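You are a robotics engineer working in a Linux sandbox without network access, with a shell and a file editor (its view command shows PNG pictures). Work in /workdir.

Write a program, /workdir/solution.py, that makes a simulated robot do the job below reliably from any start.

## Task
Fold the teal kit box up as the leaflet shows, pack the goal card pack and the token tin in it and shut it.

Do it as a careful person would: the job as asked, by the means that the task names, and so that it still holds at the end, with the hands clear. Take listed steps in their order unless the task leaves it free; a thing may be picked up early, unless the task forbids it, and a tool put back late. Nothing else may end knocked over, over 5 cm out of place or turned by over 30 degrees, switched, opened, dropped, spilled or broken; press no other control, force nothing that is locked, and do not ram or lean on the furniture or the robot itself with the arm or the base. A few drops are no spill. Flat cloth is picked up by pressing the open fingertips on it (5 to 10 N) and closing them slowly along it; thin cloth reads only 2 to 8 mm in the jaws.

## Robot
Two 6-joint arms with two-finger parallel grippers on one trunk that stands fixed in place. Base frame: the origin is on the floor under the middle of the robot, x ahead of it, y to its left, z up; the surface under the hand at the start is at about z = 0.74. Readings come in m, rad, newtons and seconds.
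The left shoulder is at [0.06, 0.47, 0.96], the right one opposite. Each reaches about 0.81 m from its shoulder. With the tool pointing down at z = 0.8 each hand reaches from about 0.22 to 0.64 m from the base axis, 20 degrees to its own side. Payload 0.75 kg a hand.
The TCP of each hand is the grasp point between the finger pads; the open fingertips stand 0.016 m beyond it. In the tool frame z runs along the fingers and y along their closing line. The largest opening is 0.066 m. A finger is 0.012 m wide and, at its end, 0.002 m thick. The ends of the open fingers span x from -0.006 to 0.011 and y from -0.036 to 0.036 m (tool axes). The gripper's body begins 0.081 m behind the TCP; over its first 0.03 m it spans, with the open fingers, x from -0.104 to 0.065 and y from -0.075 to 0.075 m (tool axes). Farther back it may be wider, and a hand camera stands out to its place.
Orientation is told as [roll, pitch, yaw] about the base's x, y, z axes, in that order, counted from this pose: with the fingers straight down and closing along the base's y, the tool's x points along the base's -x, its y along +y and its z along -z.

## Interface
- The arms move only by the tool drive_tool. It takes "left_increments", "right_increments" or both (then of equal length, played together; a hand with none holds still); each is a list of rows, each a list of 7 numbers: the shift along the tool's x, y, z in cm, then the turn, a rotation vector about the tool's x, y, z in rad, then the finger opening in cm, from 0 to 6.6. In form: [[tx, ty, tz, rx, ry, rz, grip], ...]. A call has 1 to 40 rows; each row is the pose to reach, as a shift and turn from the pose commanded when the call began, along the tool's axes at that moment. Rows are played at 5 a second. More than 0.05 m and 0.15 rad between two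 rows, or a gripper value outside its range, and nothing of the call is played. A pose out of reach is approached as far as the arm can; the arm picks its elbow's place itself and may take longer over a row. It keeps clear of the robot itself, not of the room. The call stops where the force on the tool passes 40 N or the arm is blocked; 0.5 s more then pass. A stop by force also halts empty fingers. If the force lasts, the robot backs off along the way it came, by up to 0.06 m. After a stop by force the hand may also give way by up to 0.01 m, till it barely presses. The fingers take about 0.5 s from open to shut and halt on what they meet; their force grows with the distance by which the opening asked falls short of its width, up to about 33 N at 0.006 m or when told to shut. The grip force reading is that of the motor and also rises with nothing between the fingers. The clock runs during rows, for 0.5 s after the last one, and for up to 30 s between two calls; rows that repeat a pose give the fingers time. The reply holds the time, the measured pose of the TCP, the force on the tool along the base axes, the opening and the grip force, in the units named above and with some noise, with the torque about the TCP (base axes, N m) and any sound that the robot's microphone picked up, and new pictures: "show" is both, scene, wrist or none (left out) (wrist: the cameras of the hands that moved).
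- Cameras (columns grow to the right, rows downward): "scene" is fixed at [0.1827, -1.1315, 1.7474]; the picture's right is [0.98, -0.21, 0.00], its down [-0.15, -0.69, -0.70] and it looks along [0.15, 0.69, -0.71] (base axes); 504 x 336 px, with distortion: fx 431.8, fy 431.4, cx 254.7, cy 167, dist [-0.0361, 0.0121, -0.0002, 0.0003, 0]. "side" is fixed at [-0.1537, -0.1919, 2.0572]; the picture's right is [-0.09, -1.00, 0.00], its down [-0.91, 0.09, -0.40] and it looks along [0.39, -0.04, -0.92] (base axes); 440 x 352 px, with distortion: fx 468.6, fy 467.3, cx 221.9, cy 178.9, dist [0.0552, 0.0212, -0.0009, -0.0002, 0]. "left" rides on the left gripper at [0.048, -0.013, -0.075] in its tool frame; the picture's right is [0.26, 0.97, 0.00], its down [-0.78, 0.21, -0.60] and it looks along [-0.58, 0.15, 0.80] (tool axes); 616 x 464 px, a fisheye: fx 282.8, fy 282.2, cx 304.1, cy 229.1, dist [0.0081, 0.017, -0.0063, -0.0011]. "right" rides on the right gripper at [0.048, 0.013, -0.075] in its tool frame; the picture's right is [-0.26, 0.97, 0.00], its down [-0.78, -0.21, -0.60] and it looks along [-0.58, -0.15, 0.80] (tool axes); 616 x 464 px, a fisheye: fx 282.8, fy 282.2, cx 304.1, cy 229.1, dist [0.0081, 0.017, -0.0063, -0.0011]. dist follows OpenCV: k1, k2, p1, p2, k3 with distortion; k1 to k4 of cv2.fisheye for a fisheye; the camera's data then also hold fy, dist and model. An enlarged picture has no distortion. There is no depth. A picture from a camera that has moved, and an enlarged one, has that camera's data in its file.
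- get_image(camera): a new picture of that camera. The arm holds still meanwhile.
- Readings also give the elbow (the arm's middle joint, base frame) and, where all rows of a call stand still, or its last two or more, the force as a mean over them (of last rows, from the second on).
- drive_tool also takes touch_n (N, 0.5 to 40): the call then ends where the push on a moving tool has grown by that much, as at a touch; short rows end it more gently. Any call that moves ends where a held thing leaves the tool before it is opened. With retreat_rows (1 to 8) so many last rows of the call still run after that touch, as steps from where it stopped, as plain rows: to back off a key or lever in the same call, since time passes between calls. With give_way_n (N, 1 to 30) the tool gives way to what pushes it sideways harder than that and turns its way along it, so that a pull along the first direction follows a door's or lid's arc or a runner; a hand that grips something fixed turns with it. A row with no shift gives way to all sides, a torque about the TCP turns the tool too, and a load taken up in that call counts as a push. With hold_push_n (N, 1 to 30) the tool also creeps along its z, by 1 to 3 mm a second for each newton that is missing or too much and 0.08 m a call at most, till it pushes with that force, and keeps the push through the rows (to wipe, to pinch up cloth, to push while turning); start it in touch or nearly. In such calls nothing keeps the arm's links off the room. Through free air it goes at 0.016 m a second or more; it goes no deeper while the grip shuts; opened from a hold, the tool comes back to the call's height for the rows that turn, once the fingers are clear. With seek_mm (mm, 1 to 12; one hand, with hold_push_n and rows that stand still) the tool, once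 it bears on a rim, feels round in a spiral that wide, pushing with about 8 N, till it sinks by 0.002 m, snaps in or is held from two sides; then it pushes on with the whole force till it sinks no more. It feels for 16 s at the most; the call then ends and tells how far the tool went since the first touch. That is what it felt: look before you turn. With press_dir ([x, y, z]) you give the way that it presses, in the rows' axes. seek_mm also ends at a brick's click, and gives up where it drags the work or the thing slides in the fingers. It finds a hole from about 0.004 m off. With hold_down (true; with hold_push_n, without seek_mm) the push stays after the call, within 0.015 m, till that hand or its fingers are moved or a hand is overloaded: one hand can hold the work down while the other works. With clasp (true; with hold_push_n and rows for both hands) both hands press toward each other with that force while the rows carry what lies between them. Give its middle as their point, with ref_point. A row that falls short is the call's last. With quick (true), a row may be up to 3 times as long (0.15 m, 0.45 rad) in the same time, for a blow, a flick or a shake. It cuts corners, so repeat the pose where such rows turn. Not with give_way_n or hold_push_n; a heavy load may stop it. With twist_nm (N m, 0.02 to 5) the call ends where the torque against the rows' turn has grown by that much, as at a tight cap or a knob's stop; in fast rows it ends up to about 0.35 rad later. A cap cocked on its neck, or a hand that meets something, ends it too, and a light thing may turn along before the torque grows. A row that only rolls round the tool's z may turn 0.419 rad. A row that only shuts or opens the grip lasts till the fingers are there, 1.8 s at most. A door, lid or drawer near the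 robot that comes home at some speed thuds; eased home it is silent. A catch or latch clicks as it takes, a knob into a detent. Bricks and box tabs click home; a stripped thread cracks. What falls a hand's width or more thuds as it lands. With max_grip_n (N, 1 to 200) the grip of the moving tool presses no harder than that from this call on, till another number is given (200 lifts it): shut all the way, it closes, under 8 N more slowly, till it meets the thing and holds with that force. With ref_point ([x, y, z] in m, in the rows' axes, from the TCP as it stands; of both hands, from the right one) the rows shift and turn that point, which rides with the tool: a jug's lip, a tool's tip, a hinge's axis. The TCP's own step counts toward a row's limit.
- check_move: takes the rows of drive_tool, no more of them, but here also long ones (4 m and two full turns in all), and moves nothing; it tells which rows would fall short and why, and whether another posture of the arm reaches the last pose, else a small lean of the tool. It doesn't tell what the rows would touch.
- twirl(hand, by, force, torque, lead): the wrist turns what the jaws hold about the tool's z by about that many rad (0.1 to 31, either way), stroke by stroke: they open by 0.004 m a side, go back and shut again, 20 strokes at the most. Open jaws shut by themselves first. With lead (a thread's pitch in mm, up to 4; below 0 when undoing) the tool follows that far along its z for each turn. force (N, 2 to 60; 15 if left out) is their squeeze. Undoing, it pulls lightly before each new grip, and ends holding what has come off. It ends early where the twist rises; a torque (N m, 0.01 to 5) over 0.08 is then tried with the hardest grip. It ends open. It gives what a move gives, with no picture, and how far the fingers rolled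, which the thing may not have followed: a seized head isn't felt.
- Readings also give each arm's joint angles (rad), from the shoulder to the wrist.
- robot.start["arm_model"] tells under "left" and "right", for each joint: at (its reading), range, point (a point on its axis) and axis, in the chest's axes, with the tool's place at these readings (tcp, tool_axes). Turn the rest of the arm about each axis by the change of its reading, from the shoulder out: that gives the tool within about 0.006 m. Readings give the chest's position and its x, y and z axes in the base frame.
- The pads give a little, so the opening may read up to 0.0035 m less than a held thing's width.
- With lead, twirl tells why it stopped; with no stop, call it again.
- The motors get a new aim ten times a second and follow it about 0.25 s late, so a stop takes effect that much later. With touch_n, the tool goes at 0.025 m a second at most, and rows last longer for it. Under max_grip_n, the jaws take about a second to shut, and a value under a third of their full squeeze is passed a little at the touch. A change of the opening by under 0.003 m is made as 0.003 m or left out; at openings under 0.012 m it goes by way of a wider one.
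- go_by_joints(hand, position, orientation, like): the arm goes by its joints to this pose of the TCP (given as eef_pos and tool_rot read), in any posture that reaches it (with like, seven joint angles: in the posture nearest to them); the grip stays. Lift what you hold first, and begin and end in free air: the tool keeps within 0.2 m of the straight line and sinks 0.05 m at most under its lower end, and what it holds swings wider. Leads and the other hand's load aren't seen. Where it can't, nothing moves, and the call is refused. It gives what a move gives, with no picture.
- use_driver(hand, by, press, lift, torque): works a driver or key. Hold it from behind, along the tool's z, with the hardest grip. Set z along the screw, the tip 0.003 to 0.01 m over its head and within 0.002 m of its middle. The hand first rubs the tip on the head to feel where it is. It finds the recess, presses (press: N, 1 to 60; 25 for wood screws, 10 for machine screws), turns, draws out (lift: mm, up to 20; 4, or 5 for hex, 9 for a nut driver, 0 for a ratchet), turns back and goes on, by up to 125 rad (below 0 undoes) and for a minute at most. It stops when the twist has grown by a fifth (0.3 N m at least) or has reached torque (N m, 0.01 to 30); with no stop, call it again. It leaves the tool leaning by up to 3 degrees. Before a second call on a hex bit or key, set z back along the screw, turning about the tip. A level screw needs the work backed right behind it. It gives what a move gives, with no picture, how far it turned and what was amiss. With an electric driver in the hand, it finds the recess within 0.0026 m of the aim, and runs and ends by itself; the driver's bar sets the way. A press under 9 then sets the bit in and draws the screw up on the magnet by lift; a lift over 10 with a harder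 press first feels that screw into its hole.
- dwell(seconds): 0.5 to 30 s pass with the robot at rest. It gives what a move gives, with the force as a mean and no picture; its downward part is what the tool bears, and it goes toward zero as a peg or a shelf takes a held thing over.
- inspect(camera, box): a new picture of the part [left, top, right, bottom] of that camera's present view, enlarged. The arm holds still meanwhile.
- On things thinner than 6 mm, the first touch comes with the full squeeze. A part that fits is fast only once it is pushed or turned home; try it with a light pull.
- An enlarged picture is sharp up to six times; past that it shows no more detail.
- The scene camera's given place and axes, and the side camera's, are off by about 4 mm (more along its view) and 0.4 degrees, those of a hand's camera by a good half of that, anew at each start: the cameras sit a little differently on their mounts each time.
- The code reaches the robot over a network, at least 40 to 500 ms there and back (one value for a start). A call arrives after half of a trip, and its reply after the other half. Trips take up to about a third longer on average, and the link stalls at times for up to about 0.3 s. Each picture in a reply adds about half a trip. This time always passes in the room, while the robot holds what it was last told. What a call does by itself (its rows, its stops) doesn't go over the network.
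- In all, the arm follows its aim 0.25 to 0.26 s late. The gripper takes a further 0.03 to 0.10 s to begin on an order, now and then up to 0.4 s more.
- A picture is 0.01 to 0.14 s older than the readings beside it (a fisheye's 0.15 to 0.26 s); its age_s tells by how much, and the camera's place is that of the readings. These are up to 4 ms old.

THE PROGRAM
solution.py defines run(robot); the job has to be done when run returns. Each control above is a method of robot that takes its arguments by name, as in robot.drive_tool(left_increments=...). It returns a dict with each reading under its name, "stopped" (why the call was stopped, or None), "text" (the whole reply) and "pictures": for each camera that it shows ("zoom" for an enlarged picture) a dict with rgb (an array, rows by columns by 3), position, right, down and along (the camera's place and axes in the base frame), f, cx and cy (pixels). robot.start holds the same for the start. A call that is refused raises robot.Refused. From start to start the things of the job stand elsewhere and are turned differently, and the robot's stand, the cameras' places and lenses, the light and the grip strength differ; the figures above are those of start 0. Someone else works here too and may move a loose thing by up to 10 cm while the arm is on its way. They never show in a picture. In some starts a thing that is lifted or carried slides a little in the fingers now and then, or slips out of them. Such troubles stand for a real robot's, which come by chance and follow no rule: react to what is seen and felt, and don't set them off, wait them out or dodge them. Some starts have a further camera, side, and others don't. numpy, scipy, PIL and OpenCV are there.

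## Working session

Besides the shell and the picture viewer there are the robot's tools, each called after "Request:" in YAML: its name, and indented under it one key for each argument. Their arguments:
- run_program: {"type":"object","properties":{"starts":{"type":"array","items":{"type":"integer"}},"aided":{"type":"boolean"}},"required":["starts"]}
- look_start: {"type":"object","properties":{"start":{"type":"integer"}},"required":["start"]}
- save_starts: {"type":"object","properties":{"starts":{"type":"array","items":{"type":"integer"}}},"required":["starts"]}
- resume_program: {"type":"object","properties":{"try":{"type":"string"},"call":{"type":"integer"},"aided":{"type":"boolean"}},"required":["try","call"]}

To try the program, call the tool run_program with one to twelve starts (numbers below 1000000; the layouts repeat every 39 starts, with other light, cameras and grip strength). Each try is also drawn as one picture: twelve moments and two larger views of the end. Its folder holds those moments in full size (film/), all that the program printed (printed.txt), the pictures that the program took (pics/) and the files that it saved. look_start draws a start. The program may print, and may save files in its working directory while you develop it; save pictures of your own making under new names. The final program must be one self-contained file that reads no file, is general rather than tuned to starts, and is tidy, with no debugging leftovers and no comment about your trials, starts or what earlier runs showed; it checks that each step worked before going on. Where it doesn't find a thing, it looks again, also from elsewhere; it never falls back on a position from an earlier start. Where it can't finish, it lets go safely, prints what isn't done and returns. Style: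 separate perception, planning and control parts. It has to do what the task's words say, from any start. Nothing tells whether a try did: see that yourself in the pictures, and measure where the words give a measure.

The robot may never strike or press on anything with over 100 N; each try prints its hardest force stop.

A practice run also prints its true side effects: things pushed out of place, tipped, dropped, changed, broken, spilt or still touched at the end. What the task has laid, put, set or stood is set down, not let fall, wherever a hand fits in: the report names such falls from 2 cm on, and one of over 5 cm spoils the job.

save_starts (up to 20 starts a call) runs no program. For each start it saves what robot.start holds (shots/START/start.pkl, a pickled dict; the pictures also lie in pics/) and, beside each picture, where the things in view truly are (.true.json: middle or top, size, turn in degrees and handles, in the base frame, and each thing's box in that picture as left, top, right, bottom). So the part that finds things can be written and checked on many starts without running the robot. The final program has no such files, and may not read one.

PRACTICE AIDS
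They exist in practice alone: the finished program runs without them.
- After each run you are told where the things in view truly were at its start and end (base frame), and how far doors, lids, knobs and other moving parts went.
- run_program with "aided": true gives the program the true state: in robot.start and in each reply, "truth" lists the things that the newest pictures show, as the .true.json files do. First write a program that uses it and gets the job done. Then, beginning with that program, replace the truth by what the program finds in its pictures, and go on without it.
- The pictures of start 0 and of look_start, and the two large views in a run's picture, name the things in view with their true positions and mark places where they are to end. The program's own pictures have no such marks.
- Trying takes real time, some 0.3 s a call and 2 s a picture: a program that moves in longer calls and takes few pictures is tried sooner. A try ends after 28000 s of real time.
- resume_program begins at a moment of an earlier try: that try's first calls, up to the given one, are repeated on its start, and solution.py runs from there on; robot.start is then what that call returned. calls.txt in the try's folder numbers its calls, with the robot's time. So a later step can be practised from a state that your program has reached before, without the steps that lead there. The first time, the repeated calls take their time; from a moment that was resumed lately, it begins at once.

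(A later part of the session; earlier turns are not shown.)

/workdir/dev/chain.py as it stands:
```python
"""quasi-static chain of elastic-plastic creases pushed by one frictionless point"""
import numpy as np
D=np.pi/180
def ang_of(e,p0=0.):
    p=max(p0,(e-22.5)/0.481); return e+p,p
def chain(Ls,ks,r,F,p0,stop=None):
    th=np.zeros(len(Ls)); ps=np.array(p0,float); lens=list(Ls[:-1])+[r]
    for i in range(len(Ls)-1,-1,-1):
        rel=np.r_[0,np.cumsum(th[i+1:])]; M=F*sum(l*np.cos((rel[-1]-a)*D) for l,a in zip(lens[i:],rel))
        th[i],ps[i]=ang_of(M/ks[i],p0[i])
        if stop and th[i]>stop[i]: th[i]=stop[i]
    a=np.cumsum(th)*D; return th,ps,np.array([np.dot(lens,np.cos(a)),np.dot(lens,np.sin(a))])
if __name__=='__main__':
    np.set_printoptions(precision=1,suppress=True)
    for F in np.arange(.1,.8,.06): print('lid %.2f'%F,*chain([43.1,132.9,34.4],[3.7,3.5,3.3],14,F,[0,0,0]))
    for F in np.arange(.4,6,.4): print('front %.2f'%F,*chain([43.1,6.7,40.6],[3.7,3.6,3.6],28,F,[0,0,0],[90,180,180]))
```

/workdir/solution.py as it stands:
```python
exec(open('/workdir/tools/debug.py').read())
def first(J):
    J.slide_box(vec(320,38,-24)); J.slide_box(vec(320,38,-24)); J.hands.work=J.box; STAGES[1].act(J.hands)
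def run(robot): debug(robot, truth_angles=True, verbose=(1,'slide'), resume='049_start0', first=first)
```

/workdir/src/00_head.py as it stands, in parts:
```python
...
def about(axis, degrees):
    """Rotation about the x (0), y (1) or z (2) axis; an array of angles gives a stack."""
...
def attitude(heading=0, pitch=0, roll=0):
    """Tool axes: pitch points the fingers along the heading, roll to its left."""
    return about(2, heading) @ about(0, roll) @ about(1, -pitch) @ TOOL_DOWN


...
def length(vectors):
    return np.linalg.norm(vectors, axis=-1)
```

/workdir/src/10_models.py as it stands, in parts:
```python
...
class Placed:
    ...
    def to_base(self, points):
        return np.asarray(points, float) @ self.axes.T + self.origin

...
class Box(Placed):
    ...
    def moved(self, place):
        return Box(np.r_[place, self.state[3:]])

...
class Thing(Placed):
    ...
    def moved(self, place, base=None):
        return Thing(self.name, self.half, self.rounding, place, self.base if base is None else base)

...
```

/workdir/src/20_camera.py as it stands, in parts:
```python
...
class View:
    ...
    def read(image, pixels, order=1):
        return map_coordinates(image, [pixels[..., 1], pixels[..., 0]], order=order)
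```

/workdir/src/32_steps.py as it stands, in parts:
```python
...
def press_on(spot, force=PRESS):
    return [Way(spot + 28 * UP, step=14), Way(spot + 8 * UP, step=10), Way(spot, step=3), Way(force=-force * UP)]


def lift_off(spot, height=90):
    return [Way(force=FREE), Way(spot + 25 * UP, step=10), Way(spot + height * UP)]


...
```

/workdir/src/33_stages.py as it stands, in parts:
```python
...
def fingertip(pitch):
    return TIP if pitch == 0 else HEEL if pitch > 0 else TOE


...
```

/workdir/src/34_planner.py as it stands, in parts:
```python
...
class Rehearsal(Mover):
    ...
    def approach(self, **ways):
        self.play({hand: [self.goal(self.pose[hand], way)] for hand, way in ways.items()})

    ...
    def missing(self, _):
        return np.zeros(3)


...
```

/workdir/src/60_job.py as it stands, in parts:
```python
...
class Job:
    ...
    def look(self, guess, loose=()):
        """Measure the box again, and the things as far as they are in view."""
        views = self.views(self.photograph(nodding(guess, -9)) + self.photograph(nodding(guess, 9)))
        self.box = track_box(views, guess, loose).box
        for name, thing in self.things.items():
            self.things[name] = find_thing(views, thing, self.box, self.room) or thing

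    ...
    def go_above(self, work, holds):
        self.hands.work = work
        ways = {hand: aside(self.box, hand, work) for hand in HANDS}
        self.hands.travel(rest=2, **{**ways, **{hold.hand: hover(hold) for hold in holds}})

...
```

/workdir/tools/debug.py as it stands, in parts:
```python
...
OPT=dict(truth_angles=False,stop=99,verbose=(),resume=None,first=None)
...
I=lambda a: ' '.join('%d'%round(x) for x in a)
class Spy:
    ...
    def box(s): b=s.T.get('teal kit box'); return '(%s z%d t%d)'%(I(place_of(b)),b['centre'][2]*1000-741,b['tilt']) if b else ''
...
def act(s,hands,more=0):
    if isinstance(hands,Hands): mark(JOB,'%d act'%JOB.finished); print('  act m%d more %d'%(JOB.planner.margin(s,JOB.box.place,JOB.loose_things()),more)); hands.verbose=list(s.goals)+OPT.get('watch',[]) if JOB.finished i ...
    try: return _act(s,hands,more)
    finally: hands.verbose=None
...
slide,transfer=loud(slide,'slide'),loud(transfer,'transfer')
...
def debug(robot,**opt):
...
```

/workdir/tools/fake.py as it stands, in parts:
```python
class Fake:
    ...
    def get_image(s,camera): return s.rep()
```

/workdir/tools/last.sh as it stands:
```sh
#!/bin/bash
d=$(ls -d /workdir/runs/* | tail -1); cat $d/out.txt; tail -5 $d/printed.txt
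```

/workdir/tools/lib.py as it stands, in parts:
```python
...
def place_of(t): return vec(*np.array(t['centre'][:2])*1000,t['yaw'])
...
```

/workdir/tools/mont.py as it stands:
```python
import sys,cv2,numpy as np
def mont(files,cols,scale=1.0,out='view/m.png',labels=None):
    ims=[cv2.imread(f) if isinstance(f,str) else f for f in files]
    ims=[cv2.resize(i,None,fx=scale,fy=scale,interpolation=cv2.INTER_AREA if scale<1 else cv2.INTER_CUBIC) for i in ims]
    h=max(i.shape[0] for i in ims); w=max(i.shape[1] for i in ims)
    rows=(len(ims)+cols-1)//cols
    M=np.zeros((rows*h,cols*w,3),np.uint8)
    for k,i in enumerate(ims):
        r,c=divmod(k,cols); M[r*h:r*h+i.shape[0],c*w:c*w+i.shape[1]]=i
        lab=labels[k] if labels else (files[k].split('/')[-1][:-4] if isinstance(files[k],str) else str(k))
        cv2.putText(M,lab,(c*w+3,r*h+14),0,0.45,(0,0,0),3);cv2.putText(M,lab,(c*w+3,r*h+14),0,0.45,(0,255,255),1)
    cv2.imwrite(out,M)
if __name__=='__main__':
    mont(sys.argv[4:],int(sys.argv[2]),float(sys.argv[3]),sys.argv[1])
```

```bash
cd /workdir; tools/last.sh
```

```text
  slide to (320 38 -24)
    105.8 l(0 92 2)e(-1 0 1)f(0 0 -8)w0 r(0 -92 2)e(-1 -1 -1)f(0 0 -8)w0 lid=29 (355 33 -5 z0 t0)
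    107.7 l(-1 90 2)e(0 1 1)f(0 0 -8)w0 r(-62 -83 2)e(-1 -4 0)f(-3 0 -8)w0 lid=28 (346 33 -9 z0 t0)
    108.7 l(-1 90 2)e(0 1 1)f(0 -1 -8)w0 r(-62 -83 2)e(-12 1 0)f(-2 3 -8)w0 lid=28 (346 33 -9 z0 t0)
    110.1 l(-1 90 2)e(0 1 1)f(0 -2 -8)w0 r(-62 -83 2)e(-6 0 0)f(1 5 -8)w0 lid=28 (346 33 -9 z0 t0)
    113.2 l(-1 90 77)e(2 -1 1)f(0 0 0)w0 r(-62 -83 77)e(1 1 1)f(0 0 0)w0 lid=28 (347 33 -9 z1 t0)
  120 see (343 31 -10) moved (23 -7 14) true(347 33 -9 z1 t0) n872
  slide to (320 38 -24)
    128.6 l(0 92 2)e(-1 1 1)f(0 0 -8)w0 r(0 -92 2)e(-1 -2 -1)f(0 0 -8)w0 lid=28 (347 33 -9 z0 t0)
    130.2 l(-1 92 2)e(-1 2 1)f(0 0 -8)w0 r(-47 -86 2)e(-2 -2 0)f(-3 0 -8)w0 lid=27 (341 34 -13 z0 t0)
    133.3 l(-1 92 77)e(1 0 1)f(0 0 0)w0 r(-47 -86 77)e(-1 2 1)f(0 0 0)w0 lid=27 (341 33 -13 z1 t0)
  140 see (338 32 -13) moved (18 -6 11) true(341 33 -13 z1 t0) n872
  act m-10 more 0
    144.6 l(0 140 110)e(0 1 -1)f(0 0 0)w0 r(143 -94 110)e(-1 0 -1)f(0 0 0)w65 Fs=0 (341 33 -13 z1 t0)
    148.3 l(0 154 7)e(-1 0 -2)f(0 0 -2)w0 Fs=0 (342 37 -13 z27 t13)
    151.7 r(122 -58 8)e(-1 0 0)f(0 0 0)w65 Fs=0 (343 37 -13 z28 t13)
    154.4 l(0 140 75)e(0 0 1)f(0 0 0)w0 Fs=0 (342 35 -13 z17 t8)
    158.6 l(-30 10 2)e(0 0 1)f(0 0 -15)w66 Fs=13 (342 34 -13 z2 t1)
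    159.7 r(116 -58 9)e(2 -4 -4)f(-1 0 2)w66 l(-30 10 2)e(0 0 1)f(1 0 -15)w66 Fs=13 (342 34 -13 z2 t1)
    160.9 r(113 -58 17)e(3 -4 -7)f(-3 0 3)w66 l(-30 10 2)e(0 0 1)f(1 0 -15)w66 Fs=24 (341 34 -13 z2 t1)
    162.2 r(109 -58 24)e(-1 -1 -2)f(-5 0 5)w66 l(-30 10 2)e(0 1 1)f(3 0 -15)w66 Fs=58 (342 35 -13 z1 t1)
    163.5 r(102 -58 29)e(-14 10 10)f(-7 0 4)w65 l(-30 10 2)e(0 1 1)f(3 0 -15)w66 Fs=102 (342 35 -13 z1 t0)
    164.8 r(95 -58 33)e(-6 4 4)f(-5 1 0)w66 l(-30 10 2)e(0 1 1)f(3 0 -15)w66 Fs=102 (342 35 -13 z1 t0)
    166.0 r(87 -58 35)e(1 -1 0)f(-4 1 -3)w66 l(-30 10 2)e(0 1 1)f(2 0 -15)w66 Fs=104 (341 35 -13 z1 t0)
    167.2 r(79 -58 34)e(8 -4 0)f(-4 1 -5)w65 l(-30 10 2)e(0 2 1)f(2 -1 -15)w66 Fs=106 (341 35 -13 z1 t0)
    168.5 r(71 -58 32)e(14 -6 0)f(-3 3 -6)w65 l(-30 10 2)e(0 2 1)f(2 -1 -15)w66 Fs=112 (341 35 -13 z1 t0)
    169.8 r(64 -58 28)e(4 -1 3)f(-3 4 -8)w65 l(-30 10 2)e(-1 1 0)f(1 -2 -15)w66 Fs=136 (340 35 -14 z0 t0)
    171.1 r(58 -58 22)e(12 -2 3)f(-1 4 -11)w64 l(-30 10 2)e(-1 1 0)f(0 -2 -15)w66 Fs=142 (340 35 -14 z0 t0)
    171.9 r(58 -58 22)e(11 -2 2)f(-2 4 -11)w64 l(-30 10 2)e(-1 1 0)f(1 -2 -15)w66 Fs=144 (340 35 -14 z0 t0)
    174.4 r(99 -58 31)e(0 0 1)f(0 0 0)w65 l(-30 10 2)e(-1 1 0)f(0 0 -15)w66 Fs=82 (340 35 -14 z0 t0)
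    177.0 l(-30 10 92)e(1 0 2)f(0 0 0)w66 r(125 -58 110)e(0 0 1)f(0 0 0)w65 Fs=78 (340 35 -14 z1 t0)
DONE
t 177 wall 112 cpu 6 calls 58
```

```bash
cd /workdir; sed -n 30,52p dev/steps.py; grep -n "def missing" -A8 dev/arm2.py; grep -n "STIFF\|^K\b\|^KJ\|^K=" dev/arm2.py | head; for r in $(ls -d runs/0[0-4]*start0); do grep -l "side" $r/out.txt $r/printed.txt 2>/dev/null; done | tr '\n' ' '
```

```text
def swing(b,h,P,e0,e1,r,rho,k,angles,S,back,zmin=0):
    """push a panel round its hinge P; e0/e1: its direction at 0/90 degrees"""
    P,e0,e1=(np.array(x,float) for x in(P,e0,e1)); res=np.zeros(3)
    def ax(t): e=e0*np.cos(t*D)+e1*np.sin(t*D); n=e1*np.cos(t*D)-e0*np.sin(t*D); return np.array([e,n,np.cross(e0,e1)])
    at=lambda t: np.maximum(P+np.array([r,-rho-1.35,0])@ax(t),[-1e3,-1e3,zmin])
    F=lambda t: (res+[0,k*el(t)/r,0])@ax(t)
    hold=lambda f: W(F=(-.5*f[0],-.5*f[1],-PRESS))
    for t in angles:
        b.move(**{h:[W(at(t),F=F(t),v=3)],OTHER[h]:[hold(F(t))]}); S('%d'%t+' res %s'%res)
        if not DRY and b.tip(OTHER[h])[2]>9: print('holder lifted'); raise SystemExit
        res+=0.7*ax(t)@b.missing(h); res*=min(1,6/(np.linalg.norm(res)+1e-9))
    ts=np.linspace(t,back,4)[1:]; fs=[F(x)*f for x,f in zip(ts,(.55,.25,0))]
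    return {h:[W(at(x),F=f,v=4) for x,f in zip(ts,fs)],OTHER[h]:[hold(f) for f in fs]}
def side(b,s,top=158,r=32):
    name='right side' if s>0 else 'left side'; S=lambda t: b.st(t,(L,Rt),name,name[:-4]+'front ear'); b.setbox()
    P=(3,-35,4); A=att(s*27,0,57); hold=np.array([-s*30,10,2.]); V=-58; u0=s*122; Z=8
    down,up=rock(b)
    b.move(left=down,right=[W((s*143,V-36,110),A,P,66,w=0.12)]); S('rocked'); b.angles.update(rock=11,lid=18)
    b.go(Rt,W((s*143,V-36,30),v=15),W((s*142,V-34,Z+3),v=8),W((u0,V,Z),v=8)); b.pic('right'); S('in'); b.angles.update(rock=0,lid=23)
    b.go(L,*up,W(hold+[0,0,60],att(-90,20),(9,0,16),66),W(hold+[0,0,28],v=12),W(hold,v=4),W(F=(0,0,-PRESS))); S('held')
    back=swing(b,Rt,(s*84,V,1.35),(s,0,0),(0,0,1),r,8,3.6,(30,45,60,75,90,105,120,135,148,top,top),S,80,Z)
    b.pic('right'); S('top'); b.move(**back); b.angles[name]=90
    b.move(left=[W(F=(0,0,0)),W(hold+[0,0,80],v=12)],right=[W((s*125,V,40),v=6),W((s*125,V,100))]); b.pic('right'); S('done')
101:    def missing(s,h):
102-        p,R,J,_=s.kin[h].fk(s.qd[h],True); Jp=J[:3]+np.cross(J[3:].T,R@s.lpt[h]/1000).T
103-        if DRY: return np.zeros(3)
104-        return s.Rb.T@np.linalg.solve((Jp/KP)@Jp.T+np.eye(3)*3e-4,s.Rb@(s.aim(h)-s.tip(h))/1000)
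105-    def go(s,h,*ways,**kw): return s.move(**{h:list(ways)},**kw)
106-    def look(s,r): s.truth(r); s.last=dict(s.last,truth=r.get('truth',[])); return r
107-    def zoom(s,cam,uvw,half):
108-        p=load_pic('/workdir/shots/0/pics/000_%s.png'%cam)
109-        c=proj(p,s.c+s.Rb@np.array(uvw)/1000); return s.look(s.r.inspect(camera=cam,box=[int(c[0]-half*1.3),int(c[1]-half),int(c[0]+half*1.3),int(c[1]+half)]))
runs/003_start0/printed.txt runs/024_start0/printed.txt runs/026_start0/printed.txt runs/027_start0/out.txt runs/048_start0/out.txt runs/049_start0/out.txt 
```

```bash
cd /workdir; cut -c1-230 runs/026_start0/printed.txt | head -42 | tail -34; grep -n "KP" dev/arm2.py dev/arm1.py | head -5
```

```text
Traceback (most recent call last):
  File "solution.py", line 10, in run
    side(b,-1); b.mark('near')
    ~~~~^^^^^^
  File "/workdir/dev/steps.py", line 40, in side
    b.move(left=down,right=pre); b.pic('right'); S('rocked')
    ~~~~~~^^^^^^^^^^^^^^^^^^^^^
  File "/workdir/dev/arm2.py", line 70, in move
    assert np.linalg.norm(K.fk(q+s.cal[h])[0]-p)<1e-3 and q[2]>0.1 and (q>K.rng[:,0]+.03).all() and (q<K.rng[:,1]-.03).all(),('reach',h,p*1000,q/D)
           ^^^^^^^^^^^^^^^^^^^^^^^^^^^^^^^^^^^^^^^^^^^^^^^^^^^^^^^^^^^^^^^^^^^^^^^^^^^^^^^^^^^^^^^^^^^^^^^^^^^^^^^^^^^^^^^^^
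AssertionError: ('reach', 'right', array([195.1, -27.3, 865.8]), array([  73.5,   13.5,  130.3,  173.8,   11.5, -122.5]))
dev/arm2.py:6:KP=np.array([43,265,227,10.4,37,10.4])*1.3
dev/arm2.py:39:        return sag-fr*s.sg[h]-J.T@np.r_[F,np.cross(R@pt/1000,F)]/KP
dev/arm2.py:104:        return s.Rb.T@np.linalg.solve((Jp/KP)@Jp.T+np.eye(3)*3e-4,s.Rb@(s.aim(h)-s.tip(h))/1000)
dev/arm1.py:4:KP=np.array([43,265,227,10.4,37,10.4])*1.3
dev/arm1.py:32:        return sag-fr*sg+s.bias[h]-J.T@np.r_[s.load[h],np.cross(R@s.lpt[h],s.load[h])]/KP
```

```bash
cd /workdir; grep -l "side" runs/02[4-9]*/*.txt | tr '\n' ' '; cut -c1-200 runs/027_start0/out.txt | head -44; sed -n 28,42p dev/arm2.py
```

```text
runs/024_start0/printed.txt runs/026_start0/printed.txt runs/027_start0/out.txt resume 39.1 39.1
rocked l [ -0.3 154.5   2.1] e[-0.3 -0.2  0.1] F[ -3   3 -13] r [166.7 -71.9 111.2] e[1.7 0.1 1.2] F[ 4  3 -2] rs=0.0 rfe=0.0 box 0 6 36 y-6 t17
in l [ -0.1 154.1   2.6] e[-0.1 -0.6  0.6] F[ -3   2 -12] r [123.1 -64.1   6.9] e[ 1.1 -2.1 -2.1] F[-7 -4  6] rs=0.0 rfe=0.1 box -1 6 35 y-7 t17
held l [-31.2  11.2   1.9] e[-1.2  1.2 -0.1] F[  3  -1 -17] r [121.1 -63.5   7.4] e[-0.9 -1.5 -1.6] F[-5 -2  9] rs=12.9 rfe=33.2 box 1 2 3 y-6 t1
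30 res [0. 0. 0.] l [-30.7  11.1   1.8] e[-0.7  1.1 -0.2] F[  2   0 -18] r [120.9 -64.5   6.8] e[ 3.  -2.5 -2.2] F[-10  -5  10] rs=13.4 rfe=33.1 box 0 2 3 y-6 t1
45 res [-0.   1.3  0.3] l [-31.6  10.3   1.8] e[-1.6  0.3 -0.2] F[  5  -1 -21] r [116.7 -67.5   8. ] e[ 1.3 -5.5 -7.3] F[-10  -5  14] rs=13.9 rfe=33.0 box 0 2 2 y-6 t1
60 res [1.6 3.5 0.2] l [-31.3  10.9   2.1] e[-1.3  0.9  0.1] F[  5   0 -22] r [112.2 -68.   17.4] e[ 1.5 -6.  -5.5] F[-13  -2  13] rs=35.0 rfe=34.2 box 0 2 3 y-6 t1
75 res [ 2.9  4.  -1. ] l [-30.6  12.1   1.3] e[-0.6  2.1 -0.7] F[  4   1 -21] r [ 99.  -64.3  26. ] e[-5.2 -2.3 -3.1] F[-13   1  11] rs=82.2 rfe=20.6 box 1 4 3 y-5 t1
90 res [ 3.2  2.3 -2.9] l [-30.2  12.    2.3] e[-0.2  2.   0.3] F[  9  -6 -24] r [ 93.9 -64.6  27.2] e[-2.4 -2.6 -6.1] F[-17  -2  14] rs=96.0 rfe=19.1 box 1 3 3 y-5 t1
105 res [ 5.   2.  -2.7] l [-32.6  10.5   2.3] e[-2.6  0.5  0.3] F[ 11  -7 -27] r [ 89.4 -68.7  28.2] e[ 1.8 -6.7 -7.3] F[-19  -1  16] rs=97.9 rfe=19.0 box -1 2 3 y-7 t1
120 res [ 5.3  1.  -2.7] l [-33.2  10.    3.2] e[-3.2  0.   1.2] F[ 11  -6 -26] r [ 85.8 -71.   29.7] e[ 7.1 -9.  -5.6] F[-20  -1  12] rs=100.4 rfe=18.9 box -2 0 4 y-8 t1
135 res [ 5.1  0.5 -3.2] l [-34.3   9.5   3.1] e[-4.3 -0.5  1.1] F[ 10  -6 -24] r [ 82.6 -74.3  28.7] e[ 12.5 -12.3  -4. ] F[-20   2   8] rs=103.5 rfe=18.7 box -4 -1 4 y-9 t1
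!! 67.2 stopped in row 3 (right hand): the arm was blocked (hand on something  ['stopped in row 3 (right hand): the arm was blocked (hand on something outside); the commanded pose is now the measured 
        b=s.T['teal kit box']; s.c=np.array([*b['centre'][:2],0.74]); yaw=b['yaw']*D
        s.Rb=Rz(yaw)
    def ang(s,*names):
        b=s.T['teal kit box']; now={t['name'].replace('teal kit box ','') for t in s.last.get('truth',[])}
        d=s.Rb.T@(np.array(b['centre'])-s.c)*1000
        return ' '.join('%s=%s%s'%(''.join(w[0] for w in n.split()),s.T.get(n,{}).get('now'),'' if n in now else '?') for n in names)+' box %d %d %d y%d t%d'%(*d.round(),b['yaw'],b['tilt'])
    def err(s,h,q,F,pt):
        p,R,J,P=s.kin[h].fk(q,True); hand=p-R[:,2]*0.12
        M=np.array([np.cross(hand-P[j],[0,0,-1])@J[3:,j] for j in range(6)])
        sag=np.array([0,0.04,0.032,0.12,0.15,0])*M
        fr=np.array([0.0017,0.002+0.028*abs(M[1]),0.0075,0.003,0.003,0.003])
        return sag-fr*s.sg[h]-J.T@np.r_[F,np.cross(R@pt/1000,F)]/KP
    def true(s,h): return s.kin[h].fk(s.q(h)+s.cal[h])
    def tip(s,h,pt=None):
        p,R=s.true(h); return s.Rb.T@(p+R@np.array(s.lpt[h] if pt is None else pt)/1000-s.c)*1000
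```

```bash
cd /workdir; grep -l " rs=" runs/02[8-9]*/*.txt runs/03[0-2]*/*.txt | tr '\n' ' '; for f in $(grep -l " rs=" runs/02[8-9]*/out.txt runs/03[0-2]*/out.txt | tail -1); do cut -c1-200 $f | sed 's/F\[[^]]*\]//g' | head -36; done; python3 - <<'E'
exec(open('/workdir/tools/lib.py').read())
for r in('049',):
    L,C=pickle.load(open('/workdir/runs/%s_start0/looks.pkl'%r,'rb'))
    for h in C: print(h,C[h]['errors'][:6]/DEG,C[h]['errors'][6:9],C[h]['errors'][9:12]/DEG,C[h]['errors'][12:])
E
grep -n "cal=" dev/*.py | head -3
```

```text
runs/028_start0/out.txt runs/029_start0/out.txt runs/030_start0/out.txt runs/031_start0/out.txt runs/032_start0/out.txt resume 264.2 264.2
rocked l [ -2.8 155.    4.7] e[-2.8  0.6 -2.2]  r [  -1.  -174.2   69.9] e[-1.   0.8 -0.1]  fw=0.0 wt=1.3 iw=54.1 rfe=73.7 lfe=74.1 rs=80.7? box 0 4 29 y3 t14
in l [ -3.  155.2   4.3] e[-3.   0.8 -2.6]  r [  0.3 -97.4  19.8] e[0.3 0.6 1.8]  fw=0.0 wt=1.3 iw=54.1 rfe=73.7 lfe=74.1 rs=80.7? box 0 5 32 y3 t15
held l [35.1 29.3  6.1] e[ 0.1 -0.7  4.1]  r [  1.  -97.1  17.7] e[ 1.   0.9 -0.3]  fw=19.7 wt=1.3 iw=54.0 rfe=73.7 lfe=74.1 rs=80.7 box 1 0 6 y3 t4
up 45 w66 res [0. 0. 0.] l [35.3 29.4  6. ] e[ 0.3 -0.6  4. ]  r [ -0.9 -93.2  19.5] e[-0.9  1.  -1.7]  fw=30.0 wt=1.3 iw=54.0 rfe=73.7 lfe=74.1 rs=80.7 box 0 1 4 y2 t2
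up 60 w66 res [-0.3 -0.8  1. ] l [35.1 29.9  4.8] e[ 0.1 -0.1  2.8]  r [ -1.  -89.4  23.4] e[-1.  -1.1 -2.9]  fw=45.4 wt=1.3 iw=54.0 rfe=75.7 lfe=76.6 rs=78.5 box 0 1 3 y2 t2
up 75 w66 res [-0.4 -0.9  2. ] l [35.1 30.4  4.7] e[0.1 0.4 2.7]  r [ -1.6 -79.4  29. ] e[-1.6  1.9 -0.8]  fw=69.1 wt=1.3 iw=54.0 rfe=82.8 lfe=83.3 rs=75.1 box 0 1 3 y2 t1
up 88 w66 res [-0.6 -1.6  2.5] l [33.9 30.2  3.6] e[-1.1  0.2  1.6]  r [ -2.5 -70.   34.7] e[-2.5  4.6  3.5]  fw=90.0 wt=1.3 iw=54.0 rfe=89.6 lfe=89.6 rs=75.1 box 0 1 1 y2 t0
over w58 res [0. 0. 0.] l [34.7 30.8  3.6] e[-0.3  0.8  1.6]  r [ -3.4 -54.9  59. ] e[-3.4  4.7  3.4]  fw=92.9 wt=1.2 iw=54.0 rfe=100.3 lfe=101.6 rs=74.9 box 0 1 1 y2 t0
(0, 60, 30) w42 res [ 0.2 -0.6 -0.7] l [35.1 30.7  3.6] e[0.1 0.7 1.6]  r [ -1.  -58.6  49.5] e[-1.   2.8  1.8]  fw=89.3 wt=1.2 iw=55.4 rfe=89.4 lfe=89.4 rs=74.6 box 0 1 1 y2 t0
(3, 75, 30) w38 res [ 0.1 -1.2 -0.9] l [34.4 30.4  3.4] e[-0.6  0.4  1.4]  r [  0.1 -60.7  44.8] e[ 0.1 -1.1  0.8]  fw=88.1 wt=3.8 iw=71.4 rfe=89.1 lfe=89.0 rs=74.7 box 0 1 1 y2 
(6, 90, 29) w35 res [ 0.6 -0.4 -1.7] l [34.4 30.   3.6] e[-0.6  0.   1.6]  r [  0.1 -58.4  41.5] e[0.1 0.5 2.1]  fw=90.9 wt=4.8 iw=80.4 rfe=95.0 lfe=92.4 rs=75.5 box 0 2 1 
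(9, 105, 27) w31 res [0. 0. 0.] l [34.5 30.2  3.5] e[-0.5  0.2  1.5]  r [  0.3 -56.7  42. ] e[0.3 2.9 7.6]  fw=91.3 wt=7.8 iw=83.6 rfe=96.0 lfe=93.3 rs=76.8 box 0 2 1 y2 t0
(14, 118, 25) w28 res [ 0.6  0.8 -2.8] l [35.2 30.5  3.4] e[0.2 0.5 1.4]  r [  0.9 -56.8  41.6] e[ 0.9  4.6 11.8]  fw=91.2 wt=7.1 iw=89.7 rfe=95.4 lfe=92.8 rs=78.3 box 0 2 
(25, 125, 23) w26 res [ 0.5  0.7 -2.9] l [35.2 30.5  3.4] e[0.2 0.5 1.4]  r [  0.5 -57.6  39.9] e[ 0.5  6.2 14. ]  fw=90.8 wt=3.0 iw=101.3 rfe=93.0 lfe=90.8 rs=79.7 box 0 2
(45, 120, 21) w24 res [ 0.5  0.6 -2.9] l [35.3 31.3  3.1] e[0.3 1.3 1.1]  r [  1.4 -58.2  39.1] e[ 1.4  7.7 16.4]  fw=90.7 wt=4.5 iw=105.4 rfe=90.8 lfe=90.3 rs=80.1 box 0 2
squeezed 21.8 17.6 l [35.2 31.1  3.2] e[0.2 1.1 1.2]  r [  1.3 -59.1  38.4] e[ 1.3  8.9 20.4]  fw=90.7 wt=14.2 iw=107.3 rfe=91.2 lfe=91.1 rs=81.4 box 0 2 1 y2 t0
pushed l [35.2 31.1  3.2] e[0.2 1.1 1.2]  r [  1.5 -60.4  37.2] e[ 1.5  7.6 19.2]  fw=90.7 wt=12.9 iw=112.9 rfe=90.8 lfe=90.8 rs=82.2 box 0 2 1 y2 t0
open l [35.2 30.5  3.4] e[0.2 0.5 1.4]  r [  0.9 -58.2  29.1] e[ 0.9  9.8 11.1]  fw=90.5 wt=13.3 iw=117.2 rfe=90.5 lfe=90.5 rs=83.3 box 0 2 1 y2 t0
done l [35.7 28.3 82.9] e[ 0.7 -1.7  0.9]  r [  1.2 -65.9 100.4] e[1.2 2.1 2.4]  fw=50.3 wt=1.3 iw=66.0 rfe=79.4 lfe=80.8 rs=80.6 box 1 11 2 y2 t0
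mark f2 298.3 wall 54
left [ 0.6 -0.4  0.3 -1.   0.1 -0.4] [ 3.1  1.3 -1.2] [-0.1 -0.2 -0. ] [-0.4 -0.7 -0.9]
right [ 0.7  0.7 -0.6 -1.2  1.9 -1.1] [-1.7  0.5 -0.6] [ 0.2 -0.1  0. ] [0.4 0.7 0.4]
dev/arm1.py:9:    def __init__(s,robot,cal=CAL0):
dev/arm1.py:10:        super().__init__(robot); s.cal=cal; s.sg={h:np.zeros(6) for h in s.kin}; s.qd={}; s.des={}; s.bias={h:np.zeros(6) for h in s.kin}; s.T={}; s.lpt={h:np.array([0.003,0,0.016]) for h in s.kin}; s.load={h:np.zeros(3) for h in s.kin}
dev/arm2.py:14:    def __init__(s,robot,cal=CAL0):
```

```bash
cd /workdir; cut -c1-200 runs/028_start0/out.txt | sed 's/F\[[^]]*\]//g; s/  */ /g' | head -22; grep -n "^CAL0" dev/*.py; cat runs/028_start0/solution.py 2>/dev/null | head -20
```

```text
resume 39.1 39.1
rocked l [ -1.4 154.2 5.4] e[-1.4 -0.2 -1.4] r [145.8 -95. 110.4] e[ 2.8 -1. 0.4] rs=0.0 rfe=0.0 box 1 4 29 y-6 t13
!! 49.2 None ['the right forearm leant on something, up to 4 N']
in l [ -2.3 154.8 4.2] e[-2.3 0.4 -2.7] r [120.7 -57.6 7.4] e[-1.3 0.4 -0.6] rs=0.0 rfe=0.0 box 0 5 31 y-6 t15
held l [-30.8 11.2 1.8] e[-0.8 1.2 -0.2] r [121.4 -57.6 4.4] e[-0.6 0.4 -3.6] rs=14.6 rfe=24.3 box 1 2 3 y-6 t1
30 res [0. 0. 0.] l [-32.7 10.2 1.7] e[-2.7 0.2 -0.3] r [119.5 -60.3 4.7] e[ 3.1 -2.3 -4.6] rs=14.7 rfe=23.4 box 0 1 3 y-7 t1
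45 res [0.2 2.2 0.9] l [-31.7 10.5 1.9] e[-1.7 0.5 -0.1] r [114.3 -60.4 14.3] e[ 1.1 -2.4 -3. ] rs=32.7 rfe=16.7 box -1 1 3 y-7 t1
60 res [0.7 3. 0.9] l [-31.7 10.5 1.9] e[-1.7 0.5 -0.1] r [106.7 -60.7 22.9] e[-1.4 -2.7 -1.5] rs=56.7 rfe=9.4 box -1 1 3 y-7 t1
75 res [ 0.8 2.4 -0.1] l [-32.3 11.2 1.3] e[-2.3 1.2 -0.7] r [ 96.2 -57.2 31. ] e[-5.2 0.8 1.2] rs=88.5 rfe=9.4 box -1 0 1 y-7 t0
90 res [ 0.2 1. -1. ] l [-32.4 11.3 1.3] e[-2.4 1.3 -0.7] r [ 86.3 -52.6 39. ] e[-7.1 5.4 5.6] rs=104.7 rfe=9.1 box -1 0 2 y-7 t0
105 res [-2. -0.3 -1.5] l [-32.9 11. 1.5] e[-2.9 1. -0.5] r [ 83.6 -58.6 36.4] e[-1.2 -0.6 1.7] rs=110.5 rfe=8.7 box -1 0 2 y-7 t0
120 res [-3.3 -0.5 -2.4] l [-32.2 11.4 1.5] e[-2.2 1.4 -0.5] r [ 82.4 -61.4 35.1] e[ 6.3 -3.4 1.4] rs=113.8 rfe=8.2 box -1 0 2 y-7 t1
135 res [-3.7 0.4 -3.2] l [-32.8 11.2 0.7] e[-2.8 1.2 -1.3] r [ 67.8 -57.8 31.9] e[-0.2 0.2 1.3] rs=135.9 rfe=-2.0 box -2 0 1 y-7 t0
148 res [-4.3 0.7 -3.5] l [-32.3 11.3 0.9] e[-2.3 1.3 -1.1] r [ 67.6 -57.9 30.8] e[5.7 0.1 4.6] rs=138.0 rfe=-6.5 box -2 0 1 y-7 t0
158 res [-4.3 2.2 -3.6] l [-32.4 11.2 0.9] e[-2.4 1.2 -1.1] r [ 71.3 -60.5 24.3] e[13.5 -2.5 2.3] rs=141.9 rfe=-14.7 box -2 0 1 y-7 t0
158 res [-2.6 3.2 -3.2] l [-32.9 11.1 0.7] e[-2.9 1.1 -1.3] r [ 70.9 -60.8 23. ] e[13.1 -2.8 1. ] rs=143.5 rfe=-19.6 box -2 0 1 y-7 t0
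top l [-32.9 11.1 0.7] e[-2.9 1.1 -1.3] r [ 70.9 -60.8 23. ] e[13.1 -2.8 1. ] rs=143.6 rfe=-19.9 box -2 0 1 y-7 t0
done l [-30.3 8.1 81.8] e[-0.3 -1.9 -0.2] r [124.4 -58. 100.8] e[-0.6 0. 0.8] rs=80.4 rfe=-5.4 box -2 0 2 y-8 t0
mark far 74.0 wall 42
box now [390. 33. 740.] 7.0
mark p2 84.8 wall 54
rocked l [ -1.4 155.5 4.3] e[-1.4 1.1 -2.5] r [-143.2 -93.2 110.5] e[-0.2 0.8 0.5] ls=1.3 lfe=0.0 box 1 5 31 y7 t14
dev/arm1.py:3:CAL0={'left':np.array([0.35,0.07,-0.07,-0.97,0.07,-0.41])*D,'right':np.array([-0.99,0.82,-1.04,1.05,2.01,0.67])*D}
dev/arm2.py:5:CAL0={'left':np.array([0.35,0.07,-0.07,-0.97,0.07,-0.41])*D,'right':np.array([-0.99,0.82,-1.04,1.05,2.01,0.67])*D}
import sys; sys.path.insert(0,'/workdir/dev')
from steps import *
def run(robot):
    sys.stdout=open('out.txt','w',buffering=1); b=Exp(robot); b.angles={'lid':30}
    side(b,1); b.mark('far')
    drag(b,(0.385,0.03),15); b.mark('p2')
    side(b,-1); b.mark('near')
    drag(b,(0.375,0.03),0); ears(b,-1); b.mark('fe')
    ears(b,1); b.mark('be')
```

```bash
cd /workdir; sed -n 210,253p runs/049_start0/calls.txt | tr '\n' ';' | sed 's/ s drive_tool//g'; ls runs/049_start0/film runs/049_start0/pics | tail -32 | tr '\n' ' '
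```

```text
210 508.3;211 512.7;212 515.9;213 518.4;214 519.5;215 520.7;216 521.9;217 523.0;218 524.2;219 525.4;220 526.5;221 527.7;222 528.8;223 530.0;224 530.8;225 533.8;226 536.3;227 540.5;228 542.4;229 547.8;230 551.2;231 553.1;232 554.1;233 555.1;234 558.0;235 562.9;236 564.7;237 568.7;238 571.9;239 574.3;240 575.5;241 576.6;242 578.0;243 579.2;244 580.3;245 581.5;246 582.4;247 583.5 s dwell;248 585.5;249 587.6;250 590.6;251 591.5 s go_by_joints;252 592.3 s go_by_joints;237_left.json 237_left.png 237_right.json 237_right.png 238_left.json 238_left.png 238_right.json 238_right.png 246_left.json 246_left.png 246_right.json 246_right.png 247_left.json 247_left.png 247_right.json 247_right.png 265_left.json 265_left.png 265_right.json 265_right.png 266_left.json 266_left.png 266_right.json 266_right.png 274_left.json 274_left.png 274_right.json 274_right.png 275_left.json 275_left.png 275_right.json 275_right.png 
```

View /workdir/runs/049_start0/film.png

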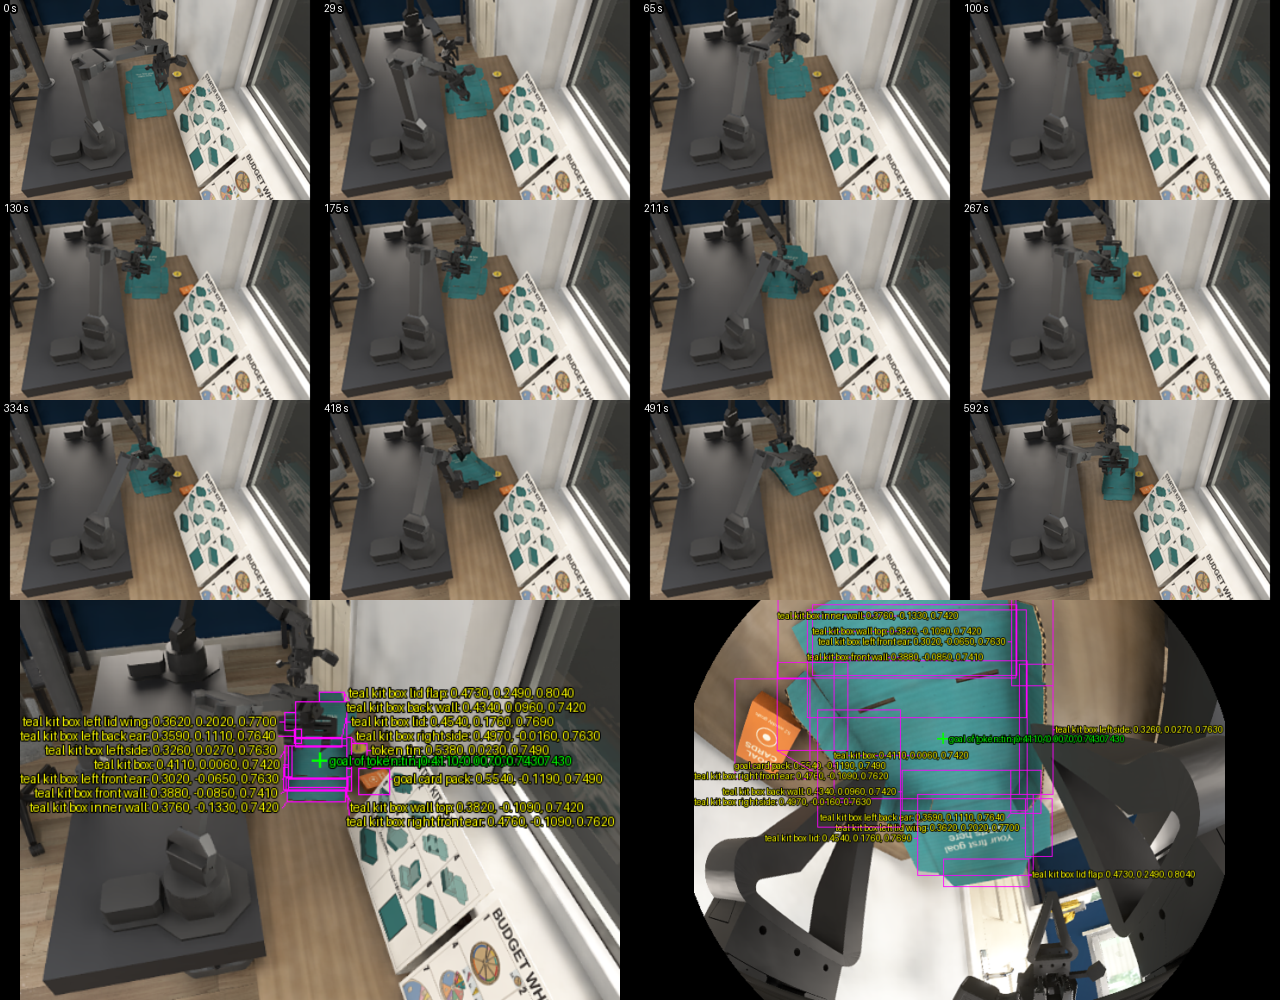

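```bash
cd /workdir; cat > solution.py <<'E'
exec(open('/workdir/tools/debug.py').read())
def first(J):
    J.hands.work=J.box; STAGES[4].act(J.hands); J.look(J.box)
    OPT['verbose']=()
    for i,(head,pitch,roll,g) in enumerate([(0,0,0,0),(90,0,0,66),(0,0,15,0),(0,0,15,30),(90,10,0,0),(90,22,0,66),(0,-15,8,0)]):
        pt=fingertip(pitch) if not roll else (fingertip(pitch)[0],-g/2,16)
        holds=[Hold(RIGHT,Way(vec(0,-95,2),attitude(head,pitch,roll),pt,g),False),Hold(LEFT,Way(vec(0,92,2),attitude(-90,22),HEEL,0),False)]
        c=J.box.to_base((0,92,0)); yaw=J.box.place[2]+(-12,12)[i%2]; place=vec(*(c-about(2,yaw)@vec(0,92,0))[:2],yaw)
        print(head,pitch,roll,g,I(place)); J.go_above(J.box,holds); slide(J.hands,holds,place,8); J.look(J.box.moved(place))
def run(robot): debug(robot, truth_angles=True, verbose=(4,), watch=['near side','back wall'], camera=LEFT, resume='049_start0', first=first)
E
```

```text
(no output)
```

Request:
resume_program:
  try: "049_start0"
  call: 210
  aided: true

```text
start 0: the program ran to its end; ended at 695 s after 90 calls; force stops 0; side effects: none; picture: runs/051_start0/film.png
truly, at the start (base frame, m): teal kit box middle [0.326, -0.105, 0.741], turned -3.0 degrees; goal card pack middle [0.554, -0.119, 0.749], turned -78.0 degrees; teal kit box inside top [0.326, -0.103, 0.743], turned -3.0 degrees; token tin middle [0.527, 0.025, 0.749], turned -111.0 degrees; teal kit box inner wall middle [0.319, -0.247, 0.741], turned to 0.0 degrees (shut 90.0, open 0.0); teal kit box wall top middle [0.32, -0.223, 0.741], turned to -0.0 degrees (shut 90.0, open 0.0); teal kit box front wall middle [0.321, -0.198, 0.741], turned to -0.0 degrees (shut 90.0, open 0.0); teal kit box right front ear middle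 [0.426, -0.206, 0.741], turned to -0.0 degrees (shut 90.0, open 0.0); teal kit box lid middle [0.336, 0.076, 0.741], turned to 0.0 degrees (shut 90.0, open 0.0); teal kit box back wall middle [0.331, -0.012, 0.741], turned to -0.0 degrees (shut 90.0, open 0.0); teal kit box left front ear middle [0.216, -0.194, 0.741], turned to -0.0 degrees (shut 90.0, open 0.0); teal kit box right lid wing middle [0.432, 0.074, 0.741], turned to 0.0 degrees (shut 90.0, open 0.0); box leaflet middle [0.529, -0.475, 0.873], turned -90.0 degrees; teal kit box right back ear middle [0.436, -0.018, 0.741], turned to 0.0 degrees (shut 90.0, open 0.0); teal kit box lid flap middle [0.34, 0.159, 0.741], turned to 0.0 degrees (shut 90.0, open 0.0); teal kit box left lid wing middle [0.241, 0.084, 0.741], turned to 0.0 degrees (shut 90.0, open 0.0)
truly, at the end (base frame, m): teal kit box middle [0.466, 0.028, 0.742], turned -1.0 degrees; goal card pack middle [0.594, -0.127, 0.749], turned -92.0 degrees; teal kit box inside top [0.466, 0.03, 0.743], turned -1.0 degrees; token tin middle [0.583, 0.025, 0.749], turned -122.0 degrees; teal kit box lid flap middle [0.471, 0.278, 0.805], turned to 1.3 degrees (shut 90.0, open 0.0); teal kit box lid middle [0.469, 0.203, 0.77], turned to 25.1 degrees (shut 90.0, open 0.0); teal kit box left lid wing middle [0.374, 0.207, 0.771], turned to 0.1 degrees (shut 90.0, open 0.0); teal kit box left front ear middle [0.376, -0.066, 0.763], turned to -2.1 degrees (shut 90.0, open 0.0); teal kit box left back ear middle [0.384, 0.122, 0.763], turned to 8.5 degrees (shut 90.0, open 0.0); teal kit box wall top middle [0.464, -0.09, 0.742], turned to 0.4 degrees (shut 90.0, open 0.0); teal kit box front wall middle [0.465, -0.065, 0.741], turned to -0.0 degrees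 (shut 90.0, open 0.0); teal kit box inner wall middle [0.464, -0.115, 0.742], turned to 0.7 degrees (shut 90.0, open 0.0); teal kit box right lid wing middle [0.565, 0.204, 0.771], turned to 0.1 degrees (shut 90.0, open 0.0); teal kit box back wall middle [0.468, 0.121, 0.741], turned to -0.0 degrees (shut 90.0, open 0.0); teal kit box right back ear middle [0.532, 0.096, 0.767], turned to 87.8 degrees (shut 90.0, open 0.0); teal kit box right front ear middle [0.554, -0.069, 0.762], turned to -3.0 degrees (shut 90.0, open 0.0)
truly, parts that move: teal kit box inner wall turns from 90 (shut) to 0 (open) degrees: 0 at the start, 0 to 1.7 on the way, 0.7 at the end; teal kit box wall top turns from 90 (shut) to 0 (open) degrees: -0 at the start, -0.1 to 0.7 on the way, 0.4 at the end; teal kit box front wall turns from 90 (shut) to 0 (open) degrees: -0 at the start, -3.2 to 2.1 on the way, -0 at the end; teal kit box right front ear turns from 90 (shut) to 0 (open) degrees: -0 at the start, -17.9 to 24.3 on the way, -3 at the end; teal kit box lid turns from 90 (shut) to 0 (open) degrees: 0 at the start, 0 to 29.2 on the way, 25.1 at the end; teal kit box back wall turns from 90 (shut) to 0 (open) degrees: -0 at the start, -9.3 to 0.8 on the way, -0 at the end; teal kit box left front ear turns from 90 (shut) to 0 (open) degrees: -0 at the start, -15.7 to 24.5 on the way, -2.1 at the end; teal kit box right lid wing turns from 90 (shut) to 0 (open) degrees: 0 at the start, 0 to 0.1 on the way, 0.1 at the end
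```

```bash
cd /workdir; tools/last.sh
```

```text
  act m10 more 0
    516.2 l(-110 103 104)e(-2 0 0)f(0 0 0)w0 r(0 -92 92)e(0 0 -1)f(0 0 0)w66 Nbe=-9 Ns=81 bw=0 (401 47 0 z1 t0)
    519.5 l(-110 103 14)e(-2 0 0)f(0 0 0)w0 r(0 -92 2)e(0 -3 -2)f(0 0 -15)w65 Nbe=-9 Ns=81 bw=0 (401 47 0 z1 t0)
    521.9 l(-82 104 19)e(-1 -2 1)f(1 0 0)w0 r(0 -92 2)e(0 -3 -2)f(0 0 -15)w65 Nbe=15 Ns=100 bw=-2 (401 47 0 z1 t0)
    523.2 l(-74 102 20)e(-3 0 -1)f(1 0 0)w0 r(0 -92 2)e(0 -3 -2)f(0 0 -15)w65 Nbe=16 Ns=108 bw=-5 (401 47 -1 z2 t1)
    524.4 l(-66 97 21)e(-5 -1 0)f(1 -1 0)w0 r(0 -92 2)e(1 -4 -2)f(-1 0 -15)w65 Nbe=21 Ns=109 bw=-6 (403 46 -1 z2 t1)
    525.7 l(-59 91 22)e(-4 -2 0)f(2 -2 0)w0 r(0 -92 2)e(3 -6 -2)f(-1 1 -15)w66 Nbe=22 Ns=114 bw=-8 (409 44 -3 z3 t2)
    526.9 l(-54 83 23)e(-7 -4 0)f(3 -3 -1)w0 r(0 -92 2)e(5 -7 -2)f(-1 1 -15)w66 Nbe=22 Ns=115 bw=-9 (413 44 -5 z3 t2)
    528.1 l(-52 75 24)e(-11 -2 -2)f(2 -3 -1)w0 r(0 -92 2)e(6 -7 -2)f(-1 2 -15)w66 Nbe=22 Ns=115 bw=-9 (416 43 -6 z3 t2)
    529.4 l(-51 66 24)e(-4 5 -2)f(2 -3 0)w0 r(0 -92 2)e(8 -10 -2)f(-1 2 -15)w65 Nbe=22 Ns=116 bw=-9 (421 39 -7 z3 t2)
    530.6 l(-53 57 23)e(-6 -10 3)f(1 -4 -1)w0 r(0 -92 2)e(8 -11 -2)f(0 2 -15)w65 Nbe=20 Ns=112 bw=-7 (422 38 -8 z3 t2)
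    531.9 l(-57 49 23)e(-5 -8 3)f(0 -3 -1)w0 r(0 -92 2)e(8 -11 -2)f(0 1 -15)w65 Nbe=17 Ns=112 bw=-6 (422 38 -8 z2 t2)
    533.1 l(-63 42 22)e(-3 -4 2)f(0 -1 -2)w0 r(0 -92 2)e(8 -11 -2)f(0 1 -15)w65 Nbe=15 Ns=114 bw=-7 (422 38 -8 z2 t2)
    534.6 l(-70 36 21)e(-2 -1 0)f(0 -1 -2)w0 r(0 -92 2)e(8 -11 -2)f(0 1 -15)w65 Nbe=13 Ns=109 bw=-4 (422 38 -8 z2 t1)
    535.4 l(-70 36 21)e(-3 -1 0)f(0 -1 -2)w0 r(0 -92 2)e(8 -11 -2)f(0 0 -15)w65 Nbe=13 Ns=108 bw=-4 (422 38 -8 z2 t1)
    538.5 l(-57 88 23)e(-2 -2 1)f(0 0 0)w0 r(0 -92 2)e(8 -11 -2)f(0 0 -15)w65 Nbe=9 Ns=95 bw=-1 (422 38 -8 z1 t0)
    541.1 l(-62 97 112)e(1 0 2)f(0 0 0)w0 r(0 -92 92)e(4 0 0)f(0 0 0)w66 Nbe=9 Ns=81 bw=-1 (422 40 -8 z1 t0)
  547 see (418 38 -8) moved (20 -8 -8) true(422 40 -8 z1 t0) Nbe=-8/8 n740
0 0 0 0 399 43 -20
  569 see (416 37 -12) moved (17 -6 9) true(420 39 -12 z1 t0) n751
90 0 0 66 435 35 0
  590 see (434 34 -5) moved (-1 -1 -5) true(438 36 -4 z1 t0) n719
0 0 15 0 415 37 -16
  611 see (432 32 -7) moved (17 -5 9) true(436 34 -7 z1 t0) n747
0 0 15 30 451 32 5
  632 see (446 33 -1) moved (-5 1 -6) true(450 35 -1 z1 t0) n655
90 10 0 0 427 36 -13
  653 see (444 32 -4) moved (18 -4 9) true(448 33 -4 z1 t0) n674
90 22 0 66 464 32 8
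  674 see (464 29 2) moved (0 -3 -6) true(468 31 2 z1 t0) n679
0 -15 8 0 445 30 -10
  695 see (463 26 -1) moved (18 -4 9) true(466 28 -1 z1 t0) n634
DONE
t 695 wall 213 cpu 11 calls 90
```

```bash
cd /workdir; cat > solution.py <<'E'
exec(open('/workdir/tools/debug.py').read())
def first(J):
    H=J.hands; R=H.robot; b=J.box; H.work=b
    spot=vec(0,-92,2); t=b.to_base(spot)-SHOULDER[RIGHT]; t=vec(-t[1],t[0],0)@b.axes; t/=length(t)
    def rub(name,way,N,spot=spot):
        H.go(RIGHT,way._replace(at=spot+30*UP),*press_on(spot,N)); out=[]
        for d in(25,-25,0):
            R.get_image(camera='side'); p0=place_of(R.T['teal kit box']); q0=H.tip(RIGHT)
            H.go(RIGHT,Way(spot+d*t,step=5),Way(rows=2)); R.get_image(camera='side'); p=place_of(R.T['teal kit box'])
            out.append('F%.1f/%.1f tip %.0f box %.0f'%(H.missing(RIGHT)@t,H.missing(RIGHT)[2],(H.tip(RIGHT)-q0)@t,(vec(*(p-p0)[:2],0)@b.axes)@t))
        print(name,N,' | '.join(out)); H.go(RIGHT,*lift_off(spot,30))
    ways={'vshut':Way(spot,attitude(),TIP,0),'vopen':Way(spot,attitude(),TIP,40),'p22':Way(spot,attitude(0,22),HEEL,0),'r20':Way(spot,attitude(0,0,20),TIP,0)}
    H.approach(left=Way((0,92,80),attitude(-90,22),HEEL,66),right=Way(spot+80*UP,attitude(),TIP,0))
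    H.go(LEFT,*press_on(vec(0,92,2),25))
    for k,w in ways.items(): rub('held '+k,w,10)
    H.go(LEFT,*lift_off(vec(0,92,2),80))
    for k,w in ways.items(): rub('free '+k,w,10)
    rub('free vshut',ways['vshut'],4); rub('free vshut',ways['vshut'],18)
def run(robot): debug(robot, truth_angles=True, resume='049_start0', first=first)
E
```

```text
(no output)
```

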